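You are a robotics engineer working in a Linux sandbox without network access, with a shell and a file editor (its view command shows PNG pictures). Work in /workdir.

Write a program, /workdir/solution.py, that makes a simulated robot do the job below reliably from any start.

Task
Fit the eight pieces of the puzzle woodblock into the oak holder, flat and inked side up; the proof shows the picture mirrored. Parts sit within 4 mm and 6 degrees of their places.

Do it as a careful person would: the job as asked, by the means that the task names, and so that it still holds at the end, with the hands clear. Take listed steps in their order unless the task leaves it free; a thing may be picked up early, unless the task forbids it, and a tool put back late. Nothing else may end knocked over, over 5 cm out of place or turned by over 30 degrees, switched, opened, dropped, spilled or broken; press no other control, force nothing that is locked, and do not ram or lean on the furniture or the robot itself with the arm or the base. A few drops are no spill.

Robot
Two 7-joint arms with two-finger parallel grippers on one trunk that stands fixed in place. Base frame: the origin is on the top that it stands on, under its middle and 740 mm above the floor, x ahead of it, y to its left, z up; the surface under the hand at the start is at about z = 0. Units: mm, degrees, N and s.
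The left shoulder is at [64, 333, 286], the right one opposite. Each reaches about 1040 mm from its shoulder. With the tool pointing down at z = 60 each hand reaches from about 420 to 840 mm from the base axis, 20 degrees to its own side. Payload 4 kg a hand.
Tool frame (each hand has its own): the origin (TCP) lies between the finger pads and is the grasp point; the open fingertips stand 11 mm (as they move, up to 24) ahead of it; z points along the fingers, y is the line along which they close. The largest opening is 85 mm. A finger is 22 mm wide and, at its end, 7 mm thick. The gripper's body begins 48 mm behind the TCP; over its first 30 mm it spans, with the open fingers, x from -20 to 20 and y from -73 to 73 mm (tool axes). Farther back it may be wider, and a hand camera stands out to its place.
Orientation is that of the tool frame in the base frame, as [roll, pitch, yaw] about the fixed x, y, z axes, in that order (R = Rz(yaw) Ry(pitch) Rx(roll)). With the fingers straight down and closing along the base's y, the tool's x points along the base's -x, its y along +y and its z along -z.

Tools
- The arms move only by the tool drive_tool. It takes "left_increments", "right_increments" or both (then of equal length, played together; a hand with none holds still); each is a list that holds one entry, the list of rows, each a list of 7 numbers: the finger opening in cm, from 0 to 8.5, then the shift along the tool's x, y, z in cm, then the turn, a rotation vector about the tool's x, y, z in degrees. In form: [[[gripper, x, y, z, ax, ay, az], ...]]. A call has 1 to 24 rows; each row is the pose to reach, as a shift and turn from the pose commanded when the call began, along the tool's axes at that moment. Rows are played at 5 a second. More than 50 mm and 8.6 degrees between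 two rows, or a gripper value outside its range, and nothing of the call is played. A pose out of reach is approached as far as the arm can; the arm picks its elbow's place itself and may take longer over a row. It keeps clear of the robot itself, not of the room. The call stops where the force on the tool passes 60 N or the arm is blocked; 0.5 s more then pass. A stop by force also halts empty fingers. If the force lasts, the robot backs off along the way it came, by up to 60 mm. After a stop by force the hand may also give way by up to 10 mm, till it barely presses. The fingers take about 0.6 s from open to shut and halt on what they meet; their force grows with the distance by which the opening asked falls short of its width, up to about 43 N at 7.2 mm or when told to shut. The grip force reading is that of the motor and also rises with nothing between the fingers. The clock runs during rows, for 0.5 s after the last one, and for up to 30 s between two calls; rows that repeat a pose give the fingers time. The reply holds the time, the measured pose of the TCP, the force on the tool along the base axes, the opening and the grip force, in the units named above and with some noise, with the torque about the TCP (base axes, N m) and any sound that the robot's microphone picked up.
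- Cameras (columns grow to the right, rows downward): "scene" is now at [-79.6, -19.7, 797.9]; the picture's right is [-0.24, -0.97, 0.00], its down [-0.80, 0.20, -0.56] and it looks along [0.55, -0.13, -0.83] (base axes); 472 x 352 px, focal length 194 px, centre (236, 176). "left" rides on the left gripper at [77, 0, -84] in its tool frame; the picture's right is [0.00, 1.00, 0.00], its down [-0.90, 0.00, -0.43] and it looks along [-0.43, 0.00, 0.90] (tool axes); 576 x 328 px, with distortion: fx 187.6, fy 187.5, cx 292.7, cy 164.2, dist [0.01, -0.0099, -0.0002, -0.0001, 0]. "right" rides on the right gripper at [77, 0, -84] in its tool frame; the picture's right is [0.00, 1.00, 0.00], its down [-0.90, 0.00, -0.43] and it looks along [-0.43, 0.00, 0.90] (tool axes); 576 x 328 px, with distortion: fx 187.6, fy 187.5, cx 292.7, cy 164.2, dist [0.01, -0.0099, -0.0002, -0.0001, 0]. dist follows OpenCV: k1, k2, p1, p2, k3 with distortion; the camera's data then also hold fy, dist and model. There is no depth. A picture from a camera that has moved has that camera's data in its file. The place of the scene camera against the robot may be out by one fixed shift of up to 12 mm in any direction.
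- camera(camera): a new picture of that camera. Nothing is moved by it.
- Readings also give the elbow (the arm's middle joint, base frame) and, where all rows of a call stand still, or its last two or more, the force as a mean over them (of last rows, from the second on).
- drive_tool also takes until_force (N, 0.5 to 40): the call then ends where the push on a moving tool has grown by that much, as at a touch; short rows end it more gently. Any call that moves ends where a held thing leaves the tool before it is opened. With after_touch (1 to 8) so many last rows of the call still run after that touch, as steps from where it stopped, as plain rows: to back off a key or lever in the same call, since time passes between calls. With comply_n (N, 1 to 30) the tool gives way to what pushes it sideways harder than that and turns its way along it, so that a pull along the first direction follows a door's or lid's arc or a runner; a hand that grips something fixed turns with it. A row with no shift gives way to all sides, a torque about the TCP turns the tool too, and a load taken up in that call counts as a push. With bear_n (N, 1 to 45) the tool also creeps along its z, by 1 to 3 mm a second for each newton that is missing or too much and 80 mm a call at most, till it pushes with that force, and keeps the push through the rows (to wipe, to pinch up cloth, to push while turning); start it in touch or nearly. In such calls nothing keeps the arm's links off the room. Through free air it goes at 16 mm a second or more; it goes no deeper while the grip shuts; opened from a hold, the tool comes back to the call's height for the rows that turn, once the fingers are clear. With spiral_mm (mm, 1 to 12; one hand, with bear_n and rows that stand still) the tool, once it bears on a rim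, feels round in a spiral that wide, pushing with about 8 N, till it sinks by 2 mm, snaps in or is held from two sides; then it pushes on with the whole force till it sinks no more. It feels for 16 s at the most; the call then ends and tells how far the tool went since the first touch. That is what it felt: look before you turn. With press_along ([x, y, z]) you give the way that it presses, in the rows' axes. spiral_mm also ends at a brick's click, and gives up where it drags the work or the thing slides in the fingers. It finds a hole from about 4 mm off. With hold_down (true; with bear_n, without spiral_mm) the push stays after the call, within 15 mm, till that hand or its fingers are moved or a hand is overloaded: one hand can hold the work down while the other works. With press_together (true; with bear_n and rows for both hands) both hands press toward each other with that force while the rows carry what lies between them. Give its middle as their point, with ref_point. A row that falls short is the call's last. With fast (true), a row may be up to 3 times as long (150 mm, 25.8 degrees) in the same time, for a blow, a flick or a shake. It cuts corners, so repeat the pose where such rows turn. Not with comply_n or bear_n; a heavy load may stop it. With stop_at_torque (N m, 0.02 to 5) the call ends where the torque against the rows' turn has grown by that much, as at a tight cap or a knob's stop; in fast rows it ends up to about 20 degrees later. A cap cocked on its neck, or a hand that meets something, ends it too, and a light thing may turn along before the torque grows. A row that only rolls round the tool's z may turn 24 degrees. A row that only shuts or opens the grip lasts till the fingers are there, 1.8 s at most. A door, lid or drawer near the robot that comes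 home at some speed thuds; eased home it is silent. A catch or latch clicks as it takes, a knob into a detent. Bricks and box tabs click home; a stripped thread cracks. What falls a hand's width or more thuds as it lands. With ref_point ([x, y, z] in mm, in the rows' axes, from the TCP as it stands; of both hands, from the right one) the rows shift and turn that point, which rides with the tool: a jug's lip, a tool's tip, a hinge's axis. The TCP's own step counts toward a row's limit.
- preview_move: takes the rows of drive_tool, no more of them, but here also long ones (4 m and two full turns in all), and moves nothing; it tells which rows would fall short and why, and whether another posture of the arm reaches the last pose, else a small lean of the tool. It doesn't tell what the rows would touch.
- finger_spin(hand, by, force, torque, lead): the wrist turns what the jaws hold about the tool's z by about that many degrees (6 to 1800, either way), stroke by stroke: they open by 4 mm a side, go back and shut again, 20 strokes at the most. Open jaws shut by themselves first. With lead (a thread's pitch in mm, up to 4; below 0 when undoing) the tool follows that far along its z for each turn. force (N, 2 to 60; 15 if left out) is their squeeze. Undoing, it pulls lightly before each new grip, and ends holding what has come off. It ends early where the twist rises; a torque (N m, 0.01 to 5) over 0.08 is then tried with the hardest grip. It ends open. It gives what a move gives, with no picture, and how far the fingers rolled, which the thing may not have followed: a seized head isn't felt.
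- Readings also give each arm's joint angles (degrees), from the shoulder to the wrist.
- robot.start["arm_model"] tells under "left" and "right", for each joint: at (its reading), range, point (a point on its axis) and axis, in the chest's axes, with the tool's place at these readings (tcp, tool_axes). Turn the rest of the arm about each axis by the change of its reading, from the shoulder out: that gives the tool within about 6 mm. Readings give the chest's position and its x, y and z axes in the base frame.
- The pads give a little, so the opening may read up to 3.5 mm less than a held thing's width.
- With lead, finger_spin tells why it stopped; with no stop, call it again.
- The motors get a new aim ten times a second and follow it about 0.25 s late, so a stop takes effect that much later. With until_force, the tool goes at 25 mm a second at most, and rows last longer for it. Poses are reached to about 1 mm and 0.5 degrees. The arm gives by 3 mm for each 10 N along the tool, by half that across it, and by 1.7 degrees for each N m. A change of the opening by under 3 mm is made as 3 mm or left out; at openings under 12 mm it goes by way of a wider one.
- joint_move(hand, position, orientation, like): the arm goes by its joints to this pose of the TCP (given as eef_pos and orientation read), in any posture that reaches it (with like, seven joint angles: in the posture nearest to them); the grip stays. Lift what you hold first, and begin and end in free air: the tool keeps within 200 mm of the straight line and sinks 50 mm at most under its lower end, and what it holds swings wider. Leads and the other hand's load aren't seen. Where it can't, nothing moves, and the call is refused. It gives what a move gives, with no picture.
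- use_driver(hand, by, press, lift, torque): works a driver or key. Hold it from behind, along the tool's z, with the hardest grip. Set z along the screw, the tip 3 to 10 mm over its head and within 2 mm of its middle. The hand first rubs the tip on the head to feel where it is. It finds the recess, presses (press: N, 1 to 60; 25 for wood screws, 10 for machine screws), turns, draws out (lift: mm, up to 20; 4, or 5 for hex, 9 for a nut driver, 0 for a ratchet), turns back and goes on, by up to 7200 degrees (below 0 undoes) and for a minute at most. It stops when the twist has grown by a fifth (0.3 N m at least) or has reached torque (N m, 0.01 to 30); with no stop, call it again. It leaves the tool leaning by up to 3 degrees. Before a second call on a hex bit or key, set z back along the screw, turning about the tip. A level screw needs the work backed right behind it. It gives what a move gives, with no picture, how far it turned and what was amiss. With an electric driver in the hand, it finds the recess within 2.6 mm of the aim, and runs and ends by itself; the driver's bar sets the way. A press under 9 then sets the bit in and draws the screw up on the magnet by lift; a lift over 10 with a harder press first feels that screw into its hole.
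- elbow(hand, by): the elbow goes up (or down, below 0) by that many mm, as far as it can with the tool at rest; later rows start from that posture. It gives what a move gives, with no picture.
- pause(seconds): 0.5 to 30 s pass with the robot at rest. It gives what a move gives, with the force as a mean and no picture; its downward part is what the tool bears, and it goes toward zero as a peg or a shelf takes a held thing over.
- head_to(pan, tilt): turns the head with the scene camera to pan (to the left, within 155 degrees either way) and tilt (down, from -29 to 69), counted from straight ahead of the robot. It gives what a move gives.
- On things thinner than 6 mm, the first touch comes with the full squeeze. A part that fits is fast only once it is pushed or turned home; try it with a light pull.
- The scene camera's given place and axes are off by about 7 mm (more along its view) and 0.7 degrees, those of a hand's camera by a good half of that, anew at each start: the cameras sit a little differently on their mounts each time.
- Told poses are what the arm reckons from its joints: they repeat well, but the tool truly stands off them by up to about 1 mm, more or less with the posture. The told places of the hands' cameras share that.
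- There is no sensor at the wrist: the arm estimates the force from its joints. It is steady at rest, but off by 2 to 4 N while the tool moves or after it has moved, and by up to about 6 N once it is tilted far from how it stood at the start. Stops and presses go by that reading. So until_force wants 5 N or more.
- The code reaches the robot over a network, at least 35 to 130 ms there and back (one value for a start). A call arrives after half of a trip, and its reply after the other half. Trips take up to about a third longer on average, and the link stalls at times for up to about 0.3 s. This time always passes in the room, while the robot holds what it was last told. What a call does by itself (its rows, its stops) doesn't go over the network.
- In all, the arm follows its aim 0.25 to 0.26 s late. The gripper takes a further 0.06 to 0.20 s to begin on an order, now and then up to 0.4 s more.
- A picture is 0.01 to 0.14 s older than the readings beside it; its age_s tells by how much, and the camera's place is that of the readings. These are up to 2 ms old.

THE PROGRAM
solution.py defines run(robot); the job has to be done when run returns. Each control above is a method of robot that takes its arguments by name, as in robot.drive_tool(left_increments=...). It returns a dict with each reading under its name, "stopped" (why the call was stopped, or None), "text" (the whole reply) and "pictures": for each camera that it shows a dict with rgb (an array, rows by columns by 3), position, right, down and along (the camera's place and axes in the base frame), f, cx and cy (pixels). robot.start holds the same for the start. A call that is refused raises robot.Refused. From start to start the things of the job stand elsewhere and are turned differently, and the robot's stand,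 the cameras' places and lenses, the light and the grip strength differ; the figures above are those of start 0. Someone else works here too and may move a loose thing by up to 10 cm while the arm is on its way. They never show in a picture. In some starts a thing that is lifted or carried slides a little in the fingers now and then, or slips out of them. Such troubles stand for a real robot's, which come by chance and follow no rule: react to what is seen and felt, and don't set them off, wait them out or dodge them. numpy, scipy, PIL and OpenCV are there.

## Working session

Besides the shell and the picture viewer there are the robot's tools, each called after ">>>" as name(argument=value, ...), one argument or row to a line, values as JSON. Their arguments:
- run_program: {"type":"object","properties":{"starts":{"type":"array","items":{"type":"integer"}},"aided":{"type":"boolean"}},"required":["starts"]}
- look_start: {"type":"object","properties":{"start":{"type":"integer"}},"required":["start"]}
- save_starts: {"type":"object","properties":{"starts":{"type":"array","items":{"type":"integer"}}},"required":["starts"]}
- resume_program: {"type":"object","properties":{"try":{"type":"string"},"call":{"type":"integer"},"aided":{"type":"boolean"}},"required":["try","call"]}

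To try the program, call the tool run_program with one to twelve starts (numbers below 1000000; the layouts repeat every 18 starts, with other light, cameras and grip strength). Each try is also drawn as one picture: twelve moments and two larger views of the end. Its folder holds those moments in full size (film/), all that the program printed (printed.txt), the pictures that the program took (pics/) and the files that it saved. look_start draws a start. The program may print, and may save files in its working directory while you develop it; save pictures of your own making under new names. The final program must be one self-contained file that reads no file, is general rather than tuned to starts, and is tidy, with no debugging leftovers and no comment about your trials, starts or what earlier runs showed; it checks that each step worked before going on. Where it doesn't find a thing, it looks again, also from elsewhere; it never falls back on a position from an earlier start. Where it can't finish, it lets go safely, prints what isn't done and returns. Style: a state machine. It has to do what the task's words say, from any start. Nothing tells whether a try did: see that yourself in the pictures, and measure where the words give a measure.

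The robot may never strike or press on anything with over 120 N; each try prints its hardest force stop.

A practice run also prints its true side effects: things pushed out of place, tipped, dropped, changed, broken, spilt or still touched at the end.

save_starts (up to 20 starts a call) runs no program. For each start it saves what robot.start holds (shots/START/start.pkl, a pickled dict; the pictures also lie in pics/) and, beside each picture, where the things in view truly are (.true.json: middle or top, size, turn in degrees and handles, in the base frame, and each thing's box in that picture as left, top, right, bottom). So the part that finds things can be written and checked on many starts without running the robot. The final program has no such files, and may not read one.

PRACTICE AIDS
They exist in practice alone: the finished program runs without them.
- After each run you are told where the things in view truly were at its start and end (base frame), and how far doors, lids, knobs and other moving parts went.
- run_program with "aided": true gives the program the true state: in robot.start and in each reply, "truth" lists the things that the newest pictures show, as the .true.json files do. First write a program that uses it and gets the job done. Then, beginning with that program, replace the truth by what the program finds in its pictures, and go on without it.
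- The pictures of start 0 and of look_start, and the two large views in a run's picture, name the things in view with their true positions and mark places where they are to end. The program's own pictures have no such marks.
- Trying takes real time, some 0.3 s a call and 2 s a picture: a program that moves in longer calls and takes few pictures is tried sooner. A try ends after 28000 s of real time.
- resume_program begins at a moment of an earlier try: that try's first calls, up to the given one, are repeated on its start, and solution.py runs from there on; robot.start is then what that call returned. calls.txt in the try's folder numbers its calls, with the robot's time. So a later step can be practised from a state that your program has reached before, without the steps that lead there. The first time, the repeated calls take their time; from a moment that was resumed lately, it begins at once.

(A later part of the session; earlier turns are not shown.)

```bash
cd /workdir; cat src/50_plan.py src/60_track.py
```

```text
# ---------------------------------------------------------------- planning

# The order of fitting. For each piece: the way it is slid home, how deep the fingertips take it,
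# and its grips as (offset from its middle along the pads, turn of the pads), the best first.
FITTING = {
    "red": ((-1, -1), 7.5, ((-20, 0), (-10, 0))),
    "blue": ((1, -1), 7.5, ((22, 0), (-19, 0))),
    "pink": ((1, 1), 7.5, ((22, 0), (-13, 0))),
    "yellow": ((-1, 1), 7.5, ((-9, 0), (23, 0))),
    "orange": ((0, 1), 6.5, ((0, 90), (0, 19), (0, -37), (0, 78), (0, 102))),
    "green": ((0, 1), 6.5, ((-4, 0), (-12, 0))),
    "purple": ((0, 1), 6.5, ((9, 0), (18, 0))),
    "teal": ((0, 0), 6.0, ((-2, 0), (48, 0), (-39, 0))),
}
PAD_HALF, FINGER_ROOM = 11, 9
STANDOFF, CARRY_Z, HOVER_Z = 45, 44, 38


class Grasp:
    """A way to hold a piece; `tool` is the tool's pose in the piece's frame."""

    def __init__(self, shape, offset, turn, depth, flip, lean, roll, rank):
        frame = level(0, 0, 0, turn)
        local = carry_points(inverse(frame), shape.points)
        across = local[np.abs(local[:, 0] - offset) < PAD_HALF, 1]
        self.width, self.lean, self.roll = float(np.ptp(across)), lean, roll
        self.opening = self.width + 2 * FINGER_ROOM
        tips = frame @ level(offset, (across.min() + across.max()) / 2, -depth - abs(lean) / 20 - abs(roll) / 6, flip)
        self.tool = backed(tips @ DOWN @ rigid(turn=(roll, lean, 0)), tip_ahead(self.width))
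        camera_beyond = inverse(self.tool)[0, 3] < -5
        self.cost = 1.5 * rank + 0.1 * abs(lean) + 0.6 * abs(roll) + camera_beyond

    def fingers(self):
        """Points of the fingers' lower ends, from shut to open, in the tool frame."""
        ends = [(half + thick, tip_ahead(2 * half) - up) for half in (self.width / 2, self.opening / 2)
                for thick, up in ((0, 0), (3.5, 0), (7, 0), (12, 11), (12, 25))]
        return np.array([(x, side * y, z) for x in (-11, -4, 4, 11) for side in (1, -1) for y, z in ends])


GRASPS = {colour: [Grasp(PIECES[colour], offset, turn, depth, flip, lean, roll, rank)
                   for rank, (offset, turn) in enumerate(grips) for flip in (0, 180)
                   for lean in (0, -10, 10, -20, 20, -30, 30) for roll in (0, -6, 6, -12, 12)]
          for colour, (_, depth, grips) in FITTING.items()}


def home_of(shape):
    """A piece's seated pose in the holder's frame."""
    return level(*shape.home, SEATED_Z - RIM_Z, 0)


class Pocket:
    """The room left for one piece in the holder; poses are (x, y, yaw) in the holder's frame."""

    def __init__(self, shape, holder, neighbours):
        self.shape, self.home = shape, np.array([*shape.home, 0.0])
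        self.neighbours = [Body(body.shape, inverse(holder.pose) @ body.pose) for body in neighbours]
        self.lever = np.array([1, 1, math.radians(shape.radius)])

    def gaps(self, pose):
        """For each point of the outline, its gap to the holder's walls and to the nearest neighbour."""
        points = carry_points(level(pose[0], pose[1], 0, pose[2]), self.shape.points)
        walls = (np.array(OPENING_SIZE) / 2 - np.abs(points[:, :2])).min(1)
        return walls, np.min([body.distance(points) for body in self.neighbours] + [np.full(len(points), 50)], 0)

    def clearance(self, pose):
        return float(np.min(self.gaps(pose)))

    def solve(self, misfits):
        return optimize.least_squares(lambda x: misfits(self.home + x - 1), np.ones(3), diff_step=0.05).x + self.home - 1

    def entry(self):
        """The pose near its place at which the piece has the most room all round."""
        def misfits(pose):
            crowding = np.exp(np.minimum(3 - np.concatenate(self.gaps(pose)), 6))
            return np.r_[crowding, (pose - self.home) * self.lever * (0.6, 0.6, 2)]
        return self.solve(misfits)

    def seat(self, way, wall_gap):
        """The pose in which the piece, slid this way, lies against its neighbours."""
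        wanted = self.home + 2.3 * np.array([*way, 0])

        def misfits(pose):
            walls, others = self.gaps(pose)
            return np.r_[6 * np.maximum(wall_gap - walls, 0), 6 * np.maximum(0.1 - others, 0),
                         (pose - wanted) * self.lever * (1, 1, 3)]
        return self.solve(misfits)


class Workplace:
    """What is known of the things on the table, and where the hands may go."""

    def __init__(self, arms, holder, proof, board):
        self.arms, self.holder, self.proof, self.board = arms, holder, proof, board
        self.loose, self.fitted, self.hints = {}, {}, {colour: [] for colour in PIECES}

    def beyond_holder(self, points):
        return (np.abs(carry_points(inverse(self.holder.pose), points)[..., :2]) - np.array(HOLDER_SIZE) / 2).max(-1)

    def on_holder(self, body):
        return self.beyond_holder(body.rim()).min() < -8

    def room(self, tool, opening, load=None):
        """Least spare distance of the hand and its load from the proof, the robot and the ground off the board."""
        spheres = hand_spheres(opening)
        if load is not None:
            spheres = np.vstack([spheres, np.column_stack([load, np.zeros(len(load))])])
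        points = carry_points(tool, spheres[:, :3])
        posts = [(arm.shoulder[:2], 58) for arm in self.arms] + [((15, 0), 68)]
        gaps = [self.proof.distance(points) - 15, np.maximum(190 - self.board.distance(points), points[:, 2] - 230)]
        gaps += [np.linalg.norm(points[:, :2] - middle, axis=1) - radius for middle, radius in posts]
        return float((np.min(gaps, axis=0) - spheres[:, 3]).min())

    def ease(self, arm, tools, opening):
        """The least margin of reach and room over these poses; negative where one can't be taken."""
        slack = min(arm.slack(tool) for tool in tools)
        return slack if slack < 0 else min(slack, *(self.room(tool, opening) for tool in tools))

    def finger_gap(self, body, grasp, tool):
        """Least gap of the fingers from the holder and the other pieces; negative where they would hit."""
        points = carry_points(tool, grasp.fingers())
        others = [self.holder, *self.fitted.values(), *self.loose.values()]
        gaps = [np.maximum(other.distance(points) - 2, 4 * (points[:, 2] - other.top_at(points)))
                for other in others if other.shape is not body.shape]
        return float(min(np.min(gaps), 4 * (points[:, 2].min() - 2)))

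    def picking_ease(self, arm, body, grasp):
        tool = body.pose @ grasp.tool
        ease = self.ease(arm, [tool, backed(tool, STANDOFF), raised(tool, CARRY_Z)], grasp.opening)
        return ease if ease < 0 else min(ease, 4 * self.finger_gap(body, grasp, tool))

    def fitting_ease(self, arm, shape, grasp):
        if grasp.roll or abs(grasp.lean) > 20:
            return -1.0
        tool = self.holder.pose @ home_of(shape) @ grasp.tool
        return self.ease(arm, [tool, raised(tool, STANDOFF)], grasp.width) - 5

    def route(self, arm, goal, load=None):
        """Row poses of a free way to the goal: straight, else by way of the board's middle, else high."""
        def inward(tool):
            local = carry_points(inverse(self.board.pose), tool[:3, 3])
            return arm.within_reach(rigid(self.board.pose[:3, :3] @ (0, -20 - local[1], 0)) @ tool)

        def high(tool):
            return arm.within_reach(raised(tool, max(0, PARK_Z - tool[2, 3])))

        least_room = min(0, self.room(arm.aim, arm.grip or arm.opening, load) - 1)
        for stops in ([], [inward(arm.aim)], [inward(goal)], [inward(arm.aim), inward(goal)],
                      [high(goal)], [high(arm.aim)], [high(arm.aim), high(goal)],
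                      [inward(arm.aim), high(inward(arm.aim)), high(inward(goal)), inward(goal)]):
            poses = arm.path(stops + [goal], 40 if load is None else 28)
            if all(arm.NEAREST - 4 < arm.posture(pose)[0] < arm.FARTHEST + 6
                   and self.room(pose, arm.grip or arm.opening, load) >= least_room for pose in poses):
                return poses
        raise Setback(f"the {arm.name} arm has no free way")

    def vantage(self, arm, point, height, twist):
        """(cost, pose) of the best pose from which the hand's camera sees a point, or None."""
        radius, bearing = arm.polar(point)
        options = []
        for turn, shift in itertools.product(range(-135, 136, 15), range(-180, 181, 20)):
            tool = arm.upright(radius + shift, bearing, point[2] + height, turn)
            x, y, _ = carry_points(inverse(tool), point)
            ahead, aside = (x - 77) / (height + 84), y / (height + 84)
            if radius + shift > 100 and -1.1 < ahead < 0.1 and abs(aside) < 0.9:
                options.append((abs(turn - twist) / 45 + ((ahead + 0.3) / 0.25) ** 2 + (aside / 0.4) ** 2, tool))
        return next((option for option in sorted(options, key=lambda option: option[0])
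                     if self.ease(arm, [option[1]], 85) > 12), None)


# ---------------------------------------------------------------- tracking

FLAT, FREE = (10, 10, 0.01, 0.01, 0.01, 10), (10, 10, 6, 12, 12, 10)
VIEW_DOUBT = (1, 1, 1, 0.25, 0.25, 0.25)
NEAR_REACHES, WIDE_REACHES = (5, 2.5, 0, 0), (12, 8, 5, 3, 1.5, 0, 0)
GOOD_FIT, FAIR_FIT = 0.87, 0.62


def tilted_ways(pose, by=14):
    return [pose @ rigid(turn=turn) for turn in ((by, 0, 0), (-by, 0, 0), (0, by, 0), (0, -by, 0))]


def better(*fits):
    return max(fits, key=lambda fit: fit[0])


def find_piece(view, shape, place):
    """Searches round a place for the piece, lying level or tilted; returns (merit, body)."""
    guesses = [pose for _, pose in matches(view, shape, place, 45, BOARD_Z + THICKNESS, 3)]
    if guesses and shape.radius < 30:
        guesses = [guesses[0] @ level(0, 0, 0, turn) for turn in range(0, 360, 30)]
    best = best_fit(view, shape, guesses, FREE, WIDE_REACHES)
    if guesses and best[0] < GOOD_FIT:
        start = guesses[0] if best[1] is None else levelled(best[1].pose)
        best = better(best, best_fit(view, shape, tilted_ways(start), FREE, WIDE_REACHES))
    return best


def settle(view, body):
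    """A piece that lies level on the board or the table, within what can be seen, is taken to lie just so."""
    for height in (BOARD_Z + THICKNESS, THICKNESS):
        if np.abs(body.rim()[:, 2] - height).max() < 3:
            body.pose = levelled(body.pose, height)
            adjust([(view, body)], {body: FLAT}, (2, 0, 0))


def sightings(view, shape, work):
    """Places on or near the board that show a piece's colour; the proof's patches are left out."""
    card = np.float32(view.project(work.proof.corners()))
    return [place for place in blobs(view, shape, BOARD_Z + THICKNESS)
            if work.board.distance(place) < 140 and cv2.pointPolygonTest(card, view.project(place).tolist(), False) < 0]


def observe(view, work):
    """Brings the loose pieces near the hand up to date, and notes where the others may be."""
    def near(place):
        return np.linalg.norm(place[:2] - view.tool[:2, 3]) < 120 + view.tool[2, 3]

    seen = set()
    for colour, shape in PIECES.items():
        if colour in work.fitted:
            continue
        old, places, best = work.loose.get(colour), sightings(view, shape, work), (0, None)
        if old is not None and near(old.place):
            best = best_fit(view, shape, [old.pose], FREE, NEAR_REACHES)
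        for place in filter(near, places):
            if best[0] < GOOD_FIT:
                best = better(best, find_piece(view, shape, place))
        if best[0] > FAIR_FIT:
            settle(view, best[1])
            work.loose[colour], work.hints[colour] = best[1], []
            seen.add(colour)
            continue
        if old is not None:
            pixels = view.project(carry_points(old.pose, shape.interior))[None]
            shown = sample(view.clear(), pixels)
            if near(old.place) and shown.mean() > 0.4 and (sample(view.mask(colour), pixels) * shown).mean() < 0.2:
                del work.loose[colour]
        if colour not in work.loose:
            work.hints[colour] = places + work.hints[colour]
    return seen


def turned_like(pose, other):
    """Of the holder's two ways round, the one nearer to the other pose."""
    return pose @ level(0, 0, 0, 180 * (abs(wrap(yaw_of(pose) - yaw_of(other))) > 90))


def find_holder(view, work, covers=()):
    """The holder's pose in a hand's picture; None if it doesn't show."""
    last = work.holder.pose
    doubt = (10, 10, 0.7 if view.lens.calibrated else 6, 0.3, 0.3, 10)

    def fit(guess, reaches):
        inside = [Body(body.shape, guess @ inverse(last) @ body.pose) for body in work.fitted.values()]
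        return best_fit(view, HOLDER, [guess], doubt, reaches, [*inside, *covers])

    best = fit(last, (8, 4, 2, 0))
    if best[0] < 0.75:
        best = better(best, *(fit(turned_like(pose, last), WIDE_REACHES)
                              for _, pose in matches(view, HOLDER, last[:3, 3], 150, RIM_Z, 2)))
    return levelled(best[1].pose, RIM_Z) if best[0] > FAIR_FIT else None


def shift_holder(work, pose):
    motion = pose @ inverse(work.holder.pose)
    for body in (work.holder, *work.fitted.values()):
        body.pose = motion @ body.pose


def track_holder(view, work, covers=()):
    """Fits the holder and the pieces in it to a hand's picture; False if the holder doesn't show."""
    fitted = list(work.fitted.values())
    pose = find_holder(view, work, covers)
    if pose is None:
        return False
    shift_holder(work, pose)
    doubts = {view: VIEW_DOUBT, **{body: (0.7, 0.7, 0.01, 0.01, 0.01, 0.7) for body in fitted}}
    adjust([(view, body) for body in (work.holder, *fitted)], doubts, (3, 0, 0), [*fitted, *covers])
    return True


def true_tool(view):
    """The tool's pose as the picture's own deviation has it."""
    return view.camera() @ inverse(view.told @ view.lens.pose) @ view.tool


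def apart(body, pose):
    """The farthest that a point of a body's outline lies from where it would at this pose."""
    return float(np.linalg.norm(body.rim() - carry_points(pose, body.shape.points), axis=1).max())


def track_held(view, shape, in_hand):
    """The piece in the fingers, or None. Its height and tilt are taken as known unless it has plainly slid."""
    guess = true_tool(view) @ in_hand
    merit, body = best_fit(view, shape, [guess], (3, 3, 3, 3, 3, 3), (6, 3, 0, 0))
    if merit < GOOD_FIT:
        merit, body = better((merit, body), best_fit(view, shape, [guess, *tilted_ways(guess)], FREE, (20, *WIDE_REACHES)))
    if merit < FAIR_FIT:
        return None
    offset = inverse(guess) @ body.pose
    if np.abs(carry_points(offset, shape.points)[:, 2]).max() < 2.5:
        body.pose = guess @ levelled(offset, 0)
        adjust([(view, body)], {body: (3, 3, 0.2, 0.3, 0.3, 3)}, (3, 0, 0))
    return body


def examine(views, work, bodies):
    """Fits pieces in the holder, free in height and tilt, to pictures from several sides; returns their supports."""
    others = [body for body in (work.holder, *work.fitted.values()) if body not in bodies]
    pairs = list(itertools.product(views, [*bodies, *others]))
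    doubts = {**dict.fromkeys(views, VIEW_DOUBT), **dict.fromkeys(bodies, FREE)}
    edges = adjust(pairs, doubts, NEAR_REACHES, [*bodies, *others])
    return [max(measured.support() for measured in edges if measured.body is body) for body in bodies]


def in_place(body, holder):
    """Whether a piece lies flat on the holder's floor, at its place."""
    offset = inverse(holder.pose @ home_of(body.shape)) @ body.pose
    return (np.abs(body.rim()[:, 2] - SEATED_Z).max() < 3.2 and np.linalg.norm(offset[:2, 3]) < 3.6
            and abs(yaw_of(offset)) < 5)
```

```bash
cd /workdir; cat src/70_job.py src/90_dev.py; cat build.sh sub.py replay.py
```

```text
# ----------------------------------------------------------------- the job

class State(Enum):
    SURVEY = auto()
    CHOOSE = auto()
    FIND = auto()
    PICK = auto()
    CARRY = auto()
    INSERT = auto()
    VERIFY = auto()
    SET_ASIDE = auto()
    RECOVER = auto()
    INSPECT = auto()
    FINISH = auto()
    DONE = auto()


class Job:
    """The state machine: each state is the method of its name and returns the next state."""

    MOST_SETBACKS, MOST_STEPS = 8, 400

    def __init__(self, robot):
        self.robot = robot
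        self.arms = [Arm(robot, "left"), Arm(robot, "right")]
        self.head_lens = Lens(robot.start["pictures"]["scene"]["rgb"])
        self.work = self.arm = self.colour = self.grasp = self.in_hand = None
        self.setbacks = dict.fromkeys([None, *FITTING], 0)
        self.tried, self.stations, self.visited = [], [], []
        self.inspected = False

    def run(self):
        state = State.SURVEY
        for step in itertools.count():
            if state is State.DONE:
                return
            if step == self.MOST_STEPS:
                state = State.FINISH
            try:
                state = getattr(self, state.name.lower())()
            except (Setback, self.robot.Refused) as trouble:
                print(f"{state.name} {self.colour or ''}: {trouble}")
                self.setbacks[self.colour] += 1
                hopeless = self.work is None or self.setbacks[self.colour] > self.MOST_SETBACKS + 2
                state = State.FINISH if hopeless else State.RECOVER

    # Shared steps.

    @property
    def shape(self):
        return PIECES[self.colour]

    def held(self):
        return Body(self.shape, self.arm.pose @ self.in_hand)

    def travel(self, goal):
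        load = None if self.in_hand is None else carry_points(self.in_hand, self.shape.points[::6])
        self.arm.follow(self.work.route(self.arm, goal, load))
        self.arm.raise_elbow()

    def park(self):
        if self.arm is not None:
            self.travel(self.arm.park_pose())
            self.arm = None

    def use(self, arm):
        """Hands the work over to this arm; the other waits out of its way."""
        if arm is not self.arm:
            self.park()
            self.arm = arm
        if not arm.lens.calibrated:
            self.calibrate()

    def view_from_above(self, point, height, twist):
        vantage = self.work.vantage(self.arm, point, height, twist)
        if vantage is None:
            raise Setback(f"the {self.arm.name} camera can't be brought there")
        self.arm.grip = 85.0
        self.travel(vantage[1])
        return self.arm.look()

    def look_at(self, point, height):
        """A hand's picture of a point, by the arm that suits it best; None if neither gets there."""
        options = []
        for arm in self.arms:
            vantage = self.work.vantage(arm, point, height, arm.twist)
            if vantage is not None:
                awkward = max(0, abs(arm.polar(point)[0] - 470) - 200) / 10
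                options.append((vantage[0] + awkward + 4 * (arm is not self.arm) + 4 * (not arm.lens.calibrated), arm))
        if not options:
            return None
        self.use(min(options, key=lambda option: option[0])[1])
        return self.view_from_above(point, height, self.arm.twist)

    def head_view(self):
        return View(self.robot.camera(camera="scene")["pictures"]["scene"], self.head_lens)

    def calibrate(self):
        """Learns how the hand's camera sits on its mount, from pictures of the holder from several sides."""
        work, lens, views = self.work, self.arm.lens, []
        first = not any(arm.lens.calibrated for arm in self.arms)
        for height, twist in ((160, 0), (100, 90), (130, 0), (100, -90)):
            view = self.view_from_above(work.holder.place, height, twist)
            pose = find_holder(view, work)
            if pose is None:
                self.sight_holder()
                raise Setback("the holder is not where it was seen")
            bias = pose[:3, 3] - work.holder.place
            if first and not views and np.linalg.norm(bias) < 45:
                work.proof.pose, work.board.pose = rigid(bias) @ work.proof.pose, rigid(bias) @ work.board.pose
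            shift_holder(work, pose)
            views.append(view)
        holder = Body(HOLDER, work.holder.pose)
        doubts = {lens: (5, 5, 5, 0.4, 0.4, 0.4), holder: FLAT, **{view: (0.3, 0.3, 0.3, 0.1, 0.1, 0.1) for view in views}}
        edges = adjust([(view, holder) for view in views], doubts, WIDE_REACHES, list(work.fitted.values()))
        if min(measured.support() for measured in edges) < FAIR_FIT or max(
                np.linalg.norm(view.pose[:3, 3]) for view in views) > 2:
            lens.pose = np.eye(4)
            raise Setback("the pictures of the holder don't agree")
        lens.calibrated = True
        shift_holder(work, holder.pose)
        for view in views[::2]:
            observe(view, work)

    def sight_holder(self):
        """Looks for a holder that has gone astray with the head camera."""
        self.park()
        last = self.work.holder.pose
        for _, pose in matches(self.head_view(), HOLDER, last[:3, 3], 300, RIM_Z, 1):
            shift_holder(self.work, turned_like(pose, last))

    def best_grasp(self, body, may_set_aside=True, may_fit=True):
        """(cost, arm, grasp, whether it also serves to fit the piece) of the best way to take it, or None."""
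        def strain(ease):
            return 0.15 * max(0.0, 25 - ease)

        best, colour = None, body.shape.colour
        for grasp, arm in sorted(itertools.product(GRASPS[colour], self.arms), key=lambda pair: pair[0].cost):
            if best is not None and grasp.cost > best[0]:
                break
            ease = self.work.picking_ease(arm, body, grasp)
            if ease < 0:
                continue
            cost = grasp.cost + strain(ease) + 2 * (arm is not self.arm) + 3 * (not arm.lens.calibrated)
            cost += abs(arm.posture(body.pose @ grasp.tool)[2] - arm.twist) / 120
            cost += sum(3 * (other is grasp) + 3 * (other.lean == grasp.lean) for by, other in self.tried if by is arm)
            ways = [(cost + 10 + 4 * self.asides, False)] if may_set_aside else []
            ease = self.work.fitting_ease(arm, body.shape, grasp)
            if may_fit and ease >= 0:
                ways.append((cost + strain(ease) + 0.9 * abs(grasp.lean) + 4 * bool(grasp.lean), True))
            for total, fits in ways:
                if best is None or total < best[0]:
                    best = (total, arm, grasp, fits)
        return best

    def see_held(self, view):
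        body = track_held(view, self.shape, self.in_hand) if self.arm.opening > 12 else None
        if body is None:
            raise Setback("the piece is not seen in the fingers")
        if apart(body, true_tool(view) @ self.in_hand) > 2.5:
            self.in_hand = inverse(true_tool(view)) @ body.pose
        return body

    def see_over_holder(self):
        """Measures the held piece against the holder; returns it with the pocket it is to go in."""
        view = self.arm.look()
        if not track_holder(view, self.work, [self.see_held(view)]):
            raise Setback("the holder is not seen under the piece")
        return self.see_held(view), self.pocket()

    def pocket(self):
        work = self.work
        return Pocket(self.shape, work.holder, [body for body in (*work.fitted.values(), *work.loose.values())
                                                if body.shape is not self.shape and work.on_holder(body)])

    def in_pocket(self, body):
        offset = inverse(self.work.holder.pose) @ body.pose
        return np.array([*offset[:2, 3], yaw_of(offset)])

    def aim_for(self, body, pose, bottom):
        """The aim that brings the held piece, level, to this pose in the holder, with its bottom so high."""
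        goal = self.work.holder.pose @ level(pose[0], pose[1], bottom + THICKNESS - RIM_Z, pose[2])
        return goal @ inverse(body.pose) @ self.arm.aim

    def let_go(self, pose):
        """Opens the fingers a little and draws them back; notes where the piece was left."""
        self.work.loose[self.colour] = Body(self.shape, pose)
        self.arm.set_grip(self.arm.opening + 9)
        self.in_hand = None
        self.arm.move(backed(self.arm.aim, 14), step=5)
        self.arm.grip = 85.0 if self.arm.aim[2, 2] < -0.99 else self.arm.grip
        self.arm.move(self.arm.within_reach(raised(self.arm.aim, 50)))

    def put_down(self):
        """Lowers the held piece till it rests on what lies below, and lets go of it."""
        for _ in range(3):
            bottom = self.held().rim()[:, 2].min() - THICKNESS
            if bottom < 1 or (self.arm.feel(raised(self.arm.aim, -bottom - 2), 7) < BOARD_Z + 4):
                break
        self.let_go(self.held().pose)

    # States.

    def survey(self):
        """Clears the head camera's view and finds the holder, the proof and the board."""
        for arm in self.arms:
            lifted = raised(arm.aim, max(0, PARK_Z - arm.aim[2, 3]))
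            arm.follow(arm.path([lifted, arm.park_pose()], 40))
            arm.raise_elbow()
        for gaze in (None, (0, 60), (35, 58), (-35, 58), (0, 40)):
            if gaze:
                self.robot.head_to(pan=gaze[0], tilt=gaze[1])
            view = self.head_view()
            for score, pose in matches(view, HOLDER, np.array([420.0, 0.0]), 480, RIM_Z, 1):
                proof = Proof.find(view, pose[:3, 3]) if score > 0.5 else None
                if proof is not None:
                    holder = Body(HOLDER, turned_like(pose, proof.pose))
                    self.work = Workplace(self.arms, holder, proof, Board(view, holder))
                    self.work.hints = {colour: sightings(view, shape, self.work) for colour, shape in PIECES.items()}
                    return State.CHOOSE
        raise Setback("the holder and the proof were not found")

    def choose(self):
        """Takes up the next piece; one that lies on the holder comes first."""
        waiting = [colour for colour in FITTING
                   if colour not in self.work.fitted and self.setbacks[colour] < self.MOST_SETBACKS]
        if not waiting:
            self.colour = None
            return State.FINISH if self.inspected or self.setbacks[None] > 3 else State.INSPECT
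        in_the_way = [colour for colour in waiting
                      if colour in self.work.loose and self.work.on_holder(self.work.loose[colour])]
        colour = (in_the_way + waiting)[0]
        if colour != self.colour:
            self.tried, self.asides = [], 0
        self.colour, self.its_turn, self.inspected = colour, colour == waiting[0], False
        self.stations, self.visited = None, []
        return State.FIND

    def find(self):
        """Looks where the piece was sighted, then with the head camera, then all over the board."""
        work, hints = self.work, self.work.hints[self.colour]
        if self.colour in work.loose:
            return State.PICK
        while hints and any(np.linalg.norm(hints[0] - place) < 30 for place in self.visited):
            hints.pop(0)
        if hints:
            place, height = hints.pop(0), 120
        elif self.stations is None:
            self.park()
            view = self.head_view()
            hints += sightings(view, self.shape, work)
            self.stations = sorted(work.board.grid(170, 45), key=lambda place: min(
                arm.polar(place)[0] for arm in self.arms))
            return State.FIND
        elif self.stations:
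            place, height = self.stations.pop(0) + (0, 0, THICKNESS), 170
        else:
            self.setbacks[self.colour] += 3
            raise Setback("the piece was not found")
        if height < 170:
            self.visited.append(place)
        view = self.look_at(place, height)
        if view is not None:
            observe(view, work)
        return State.FIND

    def pick(self):
        """Looks from just above the grasp, goes down round the piece, looks again, grips and lifts."""
        work = self.work
        choice = self.best_grasp(work.loose[self.colour], may_fit=self.its_turn)
        if choice is None:
            del work.loose[self.colour]
            raise Setback("there is no way to grasp the piece")
        _, arm, grasp, fits = choice
        self.use(arm)
        if self.colour not in work.loose:
            return State.FIND
        self.tried.append((arm, grasp))
        arm.grip = grasp.opening
        self.travel(backed(work.loose[self.colour].pose @ grasp.tool, STANDOFF))

        if self.colour not in observe(arm.look(), work):
            work.loose.pop(self.colour, None)
            self.tried.pop()
            raise Setback("the piece is not where it was")
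        body = work.loose[self.colour]
        goal = body.pose @ grasp.tool
        off = inverse(arm.aim) @ backed(goal, STANDOFF)
        if (np.linalg.norm(off[:3, 3]) > 15 or np.linalg.norm(turn_of(off)) > 10
                or work.picking_ease(arm, body, grasp) < 0):
            self.tried.pop()
            return State.PICK
        arm.move(backed(goal, 22))
        if arm.feel(goal, 8) > 1.5 and arm.feel(goal, 8) > 1.5:
            del work.loose[self.colour]
            raise Setback("the fingers met something on their way down")

        there = track_held(arm.look(), self.shape, inverse(arm.pose) @ body.pose)
        if there is None or apart(there, body.pose) > 6:
            work.hints[self.colour] = [work.loose.pop(self.colour).place]
            self.tried.pop()
            raise Setback("the piece has moved")
        arm.set_grip(0)
        del work.loose[self.colour]
        self.grasp, self.in_hand = grasp, inverse(arm.pose) @ body.pose
        if abs(arm.opening + 1.5 - grasp.width) > 5:
            raise Setback("the grip is not as wide as the piece")
        arm.move(raised(arm.aim, CARRY_Z + THICKNESS - body.rim()[:, 2].min()), step=8)
        self.see_held(arm.look())
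        self.tried.pop()
        return State.CARRY if fits else State.SET_ASIDE

    def carry(self):
        """Takes the piece, low over the board, to above its place."""
        goal = raised(self.work.holder.pose @ home_of(self.shape), CARRY_Z - FLOOR_Z) @ inverse(self.in_hand)
        if self.work.ease(self.arm, [goal], self.grasp.width) < 0:
            raise Setback("the piece can't be brought to its place as it is held")
        self.travel(goal)
        return State.INSERT

    def line_up(self, bottom):
        """Brings the held piece over its pocket, by eye, till it has room to go down."""
        for attempt in range(5):
            body, pocket = self.see_over_holder()
            entry = pocket.entry()
            room, goal = pocket.clearance(entry), self.aim_for(body, entry, bottom)
            if room < 0.2:
                raise Setback("the pocket is too tight")
            level_enough = np.ptp(body.rim()[:, 2]) < 3
            if level_enough and pocket.clearance(self.in_pocket(body)) > min(room - 0.35 - 0.1 * attempt, 1.6):
                return body, pocket
            if self.work.ease(self.arm, [goal], self.grasp.width) < -4:
                raise Setback("the piece can't be brought to its place as it is held")
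            self.arm.move(raised(goal, self.arm.aim[2, 3] - goal[2, 3]) if not level_enough else goal)
        raise Setback("the piece could not be lined up")

    def insert(self):
        """Lowers the piece till it or the fingers touch, slides it home and lets go."""
        arm, way = self.arm, FITTING[self.colour][0]
        body, pocket = self.line_up(HOVER_Z)
        if arm.feel(self.aim_for(body, self.in_pocket(body), RIM_Z + 3), 7) > 4:
            arm.move(raised(arm.aim, 8))
            raise Setback("the piece met a neighbour")
        body, pocket = self.line_up(RIM_Z + 3)
        for _ in range(2):
            arm.feel(raised(arm.aim, FLOOR_Z - 2.5 - (body.place[2] - THICKNESS)), 6, step=2)
            body, pocket = self.see_over_holder()
            bottom = body.rim()[:, 2] - THICKNESS
            tips = (body.pose @ inverse(self.in_hand) @ (0, 0, tip_ahead(arm.opening), 1))[2]
            if bottom.max() < RIM_Z - 0.7 or (tips < SEATED_Z + 1 and np.ptp(bottom) < 3):
                break
        else:
            arm.move(raised(arm.aim, 15))
            raise Setback("the piece does not go down")
        arm.move(raised(arm.aim, 1.3))
        for _ in range(3 * any(way)):
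            seat = pocket.seat(way, 0.1 if bottom.max() < RIM_Z - 4 else 0.6)
            if np.linalg.norm((seat - self.in_pocket(body)) * pocket.lever) < 0.7:
                break
            goal = self.aim_for(body, seat, 0)
            arm.move(raised(goal, arm.aim[2, 3] - goal[2, 3]), step=1.5)
            body, pocket = self.see_over_holder()
        self.let_go(body.pose)
        return State.VERIFY

    def other_side(self, place):
        """A second picture of a place, from another side."""
        return self.view_from_above(place, 90, self.arm.twist - math.copysign(80, self.arm.twist))

    def verify(self):
        """Checks that the piece lies flat at its place; in doubt, from a second side too."""
        work, view = self.work, self.arm.look()
        seated = levelled(work.loose[self.colour].pose, SEATED_Z)
        if not track_holder(view, work, [Body(self.shape, seated)]):
            raise Setback("the holder is not seen")
        merit, body = best_fit(view, self.shape, [seated], FREE, NEAR_REACHES)
        if merit < GOOD_FIT:
            merit, body = better((merit, body), best_fit(view, self.shape, [seated, raised(seated, 9)], FREE, WIDE_REACHES))
        if merit < FAIR_FIT:
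            work.hints[self.colour] = [work.loose.pop(self.colour).place]
            raise Setback("the piece is not seen in the holder")
        work.loose[self.colour] = body
        if not in_place(body, work.holder):
            examine([view, self.other_side(body.place)], work, [body])
        if not in_place(body, work.holder):
            raise Setback("the piece is not seated")
        body.pose = levelled(body.pose, SEATED_Z)
        adjust([(view, body)], {body: FLAT}, (3, 0, 0))
        work.fitted[self.colour] = work.loose.pop(self.colour)
        print(f"{self.colour} is fitted")
        return State.CHOOSE

    def set_aside(self):
        """Lays the piece on a free part of the board, where it can be taken anew."""
        work, arm, here = self.work, self.arm, self.held().pose
        spots = [level(*place[:2], BOARD_Z + THICKNESS, yaw_of(here) + turn)
                 for place in work.board.grid(25, 35) for turn in range(-180, 180, 30)]
        spots.sort(key=lambda spot: np.linalg.norm(spot[:2, 3] - here[:2, 3]) + abs(wrap(yaw_of(spot) - yaw_of(here)))
                   + np.linalg.norm(spot[:2, 3] - work.holder.place[:2]) / 2)
        self.asides += 1
        options = []
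        for spot in spots:
            body, tool = Body(self.shape, spot), spot @ inverse(self.in_hand)
            rim = body.rim()
            if (work.board.distance(rim).max() > -15 or work.beyond_holder(rim).min() < 15
                    or any(other.distance(rim).min() < 15 for other in work.loose.values())
                    or any(body.distance([place])[0] < PIECES[colour].radius + 25 for colour, places in work.hints.items()
                           for place in places if colour != self.colour)
                    or work.ease(arm, [tool, backed(tool, STANDOFF), raised(tool, CARRY_Z)], self.grasp.opening) < 8
                    or work.finger_gap(body, self.grasp, tool) < 2):
                continue
            choice = self.best_grasp(body, may_set_aside=False)
            options.append(((choice[0] if choice else 100) + 0.05 * len(options), tool))
            if options[-1][0] < 5 or len(options) > 80:
                break
        if options:
            self.travel(raised(min(options, key=lambda option: option[0])[1], CARRY_Z - BOARD_Z))
            self.see_held(arm.look())
        self.put_down()
        return State.CHOOSE

    def recover(self):
        """Gets the hand empty and clear after a setback."""
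        arm = self.arm
        if arm is None:
            return State.CHOOSE
        if self.in_hand is not None:
            body = self.held()
            arm.set_grip(0)
            if arm.opening > 12 and self.setbacks[self.colour] <= self.MOST_SETBACKS:
                arm.move(raised(arm.aim, max(0, CARRY_Z + THICKNESS - body.rim()[:, 2].min())), step=8)
                if track_held(arm.look(), self.shape, self.in_hand) is not None:
                    return State.SET_ASIDE
            if arm.opening > 12:
                self.put_down()
            self.in_hand = None
            self.work.loose.pop(self.colour, None)
            self.work.hints[self.colour] = [np.array([*body.place[:2], BOARD_Z + THICKNESS])]
        if arm.aim[2, 3] < 90:
            arm.move(backed(arm.aim, 30))
        return State.CHOOSE

    def inspect(self):
        """Looks at the whole block; a piece that is out of place is taken up again."""
        work = self.work
        view = self.look_at(work.holder.place, 110)
        if view is None or not track_holder(view, work):
            self.sight_holder()
            raise Setback("the holder is not seen")
        bodies = [Body(body.shape, body.pose) for body in work.fitted.values()]
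        views = [view, self.other_side(work.holder.place)]
        fitted, work.fitted = work.fitted, {}
        for body, support in zip(bodies, examine(views, work, bodies)):
            colour = body.shape.colour
            if support > 0.4 and in_place(body, work.holder):
                work.fitted[colour] = fitted[colour]
            else:
                print(f"{colour} is out of place")
                work.hints[colour] = [body.place]
                self.setbacks[colour] += 1
        self.inspected = True
        return State.CHOOSE

    def finish(self):
        """Lets go of what is held, takes the hand away and tells what isn't done."""
        for step in (self.put_down, self.park)[self.in_hand is None:]:
            try:
                step()
            except (Setback, self.robot.Refused) as trouble:
                print(f"FINISH: {trouble}")
        missing = [colour for colour in FITTING if self.work is None or colour not in self.work.fitted]
        print("Not fitted: " + ", ".join(missing) if missing else "All eight pieces lie in the holder.")
        return State.DONE


def run(robot):
    Job(robot).run()


# ---- development tail
import pickle, sys, traceback
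np.set_printoptions(precision=2, suppress=True, linewidth=200)
def slim(r):
    r = dict(r)
    r['pictures'] = {c: {k: v for k, v in p.items() if k != 'rgb'} for c, p in (r.get('pictures') or {}).items()}
    return r
class Recorder:
    def __init__(s, robot):
        s.r, s.start, s.Refused, s.log, s.t = robot, robot.start, robot.Refused, [], 0
    def __getattr__(s, name):
        def call(**kw):
            try: r = getattr(s.r, name)(**kw)
            except s.Refused as e:
                s.log.append((name, kw, str(e))); raise
            s.log.append((name, kw, slim(r))); s.t = r.get('t', s.t)
            if r.get('stopped'): print('      #%d stop: %s' % (len(s.log), r['stopped'][:90]))
            return r
        return call
def trace(robot):
    g = globals()
    def spy(owner, name, show):
        f = owner[name] if isinstance(owner, dict) else getattr(owner, name)
        def w(*a, **k):
            r = f(*a, **k); m = show(r, *a, **k)
            if m: print('      #%d' % len(robot.log), name, m)
            return r
        if isinstance(owner, dict): owner[name] = w
        else: setattr(owner, name, w)
    def P(p): return '(%.1f %.1f %.1f yaw %.1f tilt %.1f)' % (*p[:3, 3], yaw_of(p), tilt_of(p))
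    g['P'] = P
    def state(name):
        f = getattr(Job, name)
        def w(self):
            print('#%d t=%.0f %s %s %s' % (len(robot.log), robot.t, name.upper(), self.colour, self.arm.name if self.arm else '')); return f(self)
        setattr(Job, name, w)
    for st in State:
        if st is not State.DONE: state(st.name.lower())
    spy(g, 'best_fit', lambda r, v, sh, gs, d, re, *a: '%s n%d r%d merit %.2f %s' % (sh.colour, len(gs), re[0], r[0], P(r[1].pose) if r[1] else '') if r[0] < .85 and len(gs) else None)
    spy(g, 'observe', lambda r, v, w: ' '.join(c + P(w.loose[c].pose) for c in r) or '-')
    spy(Job, 'calibrate', lambda r, j: '%s %s %s holder %s' % (j.arm.name, j.arm.lens.pose[:3, 3], turn_of(j.arm.lens.pose), P(j.work.holder.pose)))
    spy(Job, 'best_grasp', lambda r, j, b, may_set_aside=True, **k: may_set_aside and (r and 'cost %.1f %s lean %d roll %d w %.1f at %s fits %s twist %.0f' % (r[0], r[1].name, r[2].lean, r[2].roll, r[2].width, r[2].tool[:2, 3], r[3], r[1].posture(b.pose @ r[2].tool)[2]) or 'none'))
    def held(r, j, v):
        d = j.grasp.tool @ inverse(true_tool(v)) @ r.pose
        return None if np.abs(v.pose - np.eye(4)).max() > 0 else 'vs plan %s %s open %.1f' % (d[:3, 3], turn_of(d), j.arm.opening)
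    spy(Job, 'see_held', held)
    def over(r, j):
        b, p = r; e = p.entry(); z = b.rim()[:, 2] - 18
        return 'at %s entry %s clear %.2f of %.2f bottom %.1f..%.1f holder %s' % (j.in_pocket(b) - p.home, e - p.home, p.clearance(j.in_pocket(b)), p.clearance(e), z.min(), z.max(), P(j.work.holder.pose))
    spy(Job, 'see_over_holder', over)
    spy(Pocket, 'seat', lambda r, p, *a: str(r - p.home))
    spy(Arm, 'feel', lambda r, a, *k, **kk: 'left %.1f z %.1f' % (r, a.pose[2, 3]))
    spy(g, 'in_place', lambda r, b, h: '%s %s %s z %.1f..%.1f' % (b.shape.colour, r, P(inverse(h.pose @ home_of(b.shape)) @ b.pose), b.rim()[:, 2].min(), b.rim()[:, 2].max()))
def run(robot):
    rec = Recorder(robot); trace(rec)
    try: Job(rec).run()
    except Exception: traceback.print_exc(file=sys.stdout)
    finally:
        if not getattr(robot, 'replay', False): pickle.dump((slim(robot.start), rec.log), open('log.pkl', 'wb'))
cd /workdir; cat src/00_head.py src/05_outlines.py src/[1-8]*.py > core.py; cat core.py src/90_dev.py > dev.py
if [ "$1" = clean ]; then cp core.py solution.py; else cp dev.py solution.py; fi
def sub(f,*pairs):
    s=open(f).read()
    for a,b in zip(pairs[::2],pairs[1::2]):
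        assert a in s,(f,a); s=s.replace(a,b)
    open(f,'w').write(s)
def cut(f,start,end,new):
    s=open(f).read(); i=s.index(start); j=s.index(end,i+1) if end else len(s); open(f,'w').write(s[:i]+new+s[j:])
import cv2,pickle,sys,glob,numpy as np
class End(BaseException): pass
class Fake:
    replay=True
    class Refused(Exception): pass
    def __init__(s,path,stop=None):
        s.start,s.log=pickle.load(open(path,'rb')); s.i=0; s.stop=stop or len(s.log)
        d=path.rsplit('/',1)[0]+'/pics/'; files=sorted((f for f in glob.glob(d+'*.png') if '/000_' not in f),key=lambda f:int(f.rsplit('/',1)[1].split('_')[0]))
        for c,p in s.start['pictures'].items(): p['rgb']=cv2.imread(d+f'000_{c}.png')[...,::-1].copy()
        for n,k,r in s.log:
            if not isinstance(r,str):
                for c,p in r['pictures'].items():
                    f=files.pop(0); assert c in f,(c,f); p['rgb']=cv2.imread(f)[...,::-1].copy()
    def __getattr__(s,name):
        def call(**kw):
            if s.i>=s.stop: raise End
            n,k,r=s.log[s.i]; s.i+=1
            if n!=name: print('DIVERGED',s.i,n,name); raise End
            if isinstance(r,str): raise s.Refused(r)
            return r
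        return call
def path(run): return glob.glob(f'runs/{int(run):03d}_*/log.pkl')[0]
if __name__=='__main__':
    import dev
    try: dev.run(Fake(path(sys.argv[1])))
    except End: pass
```

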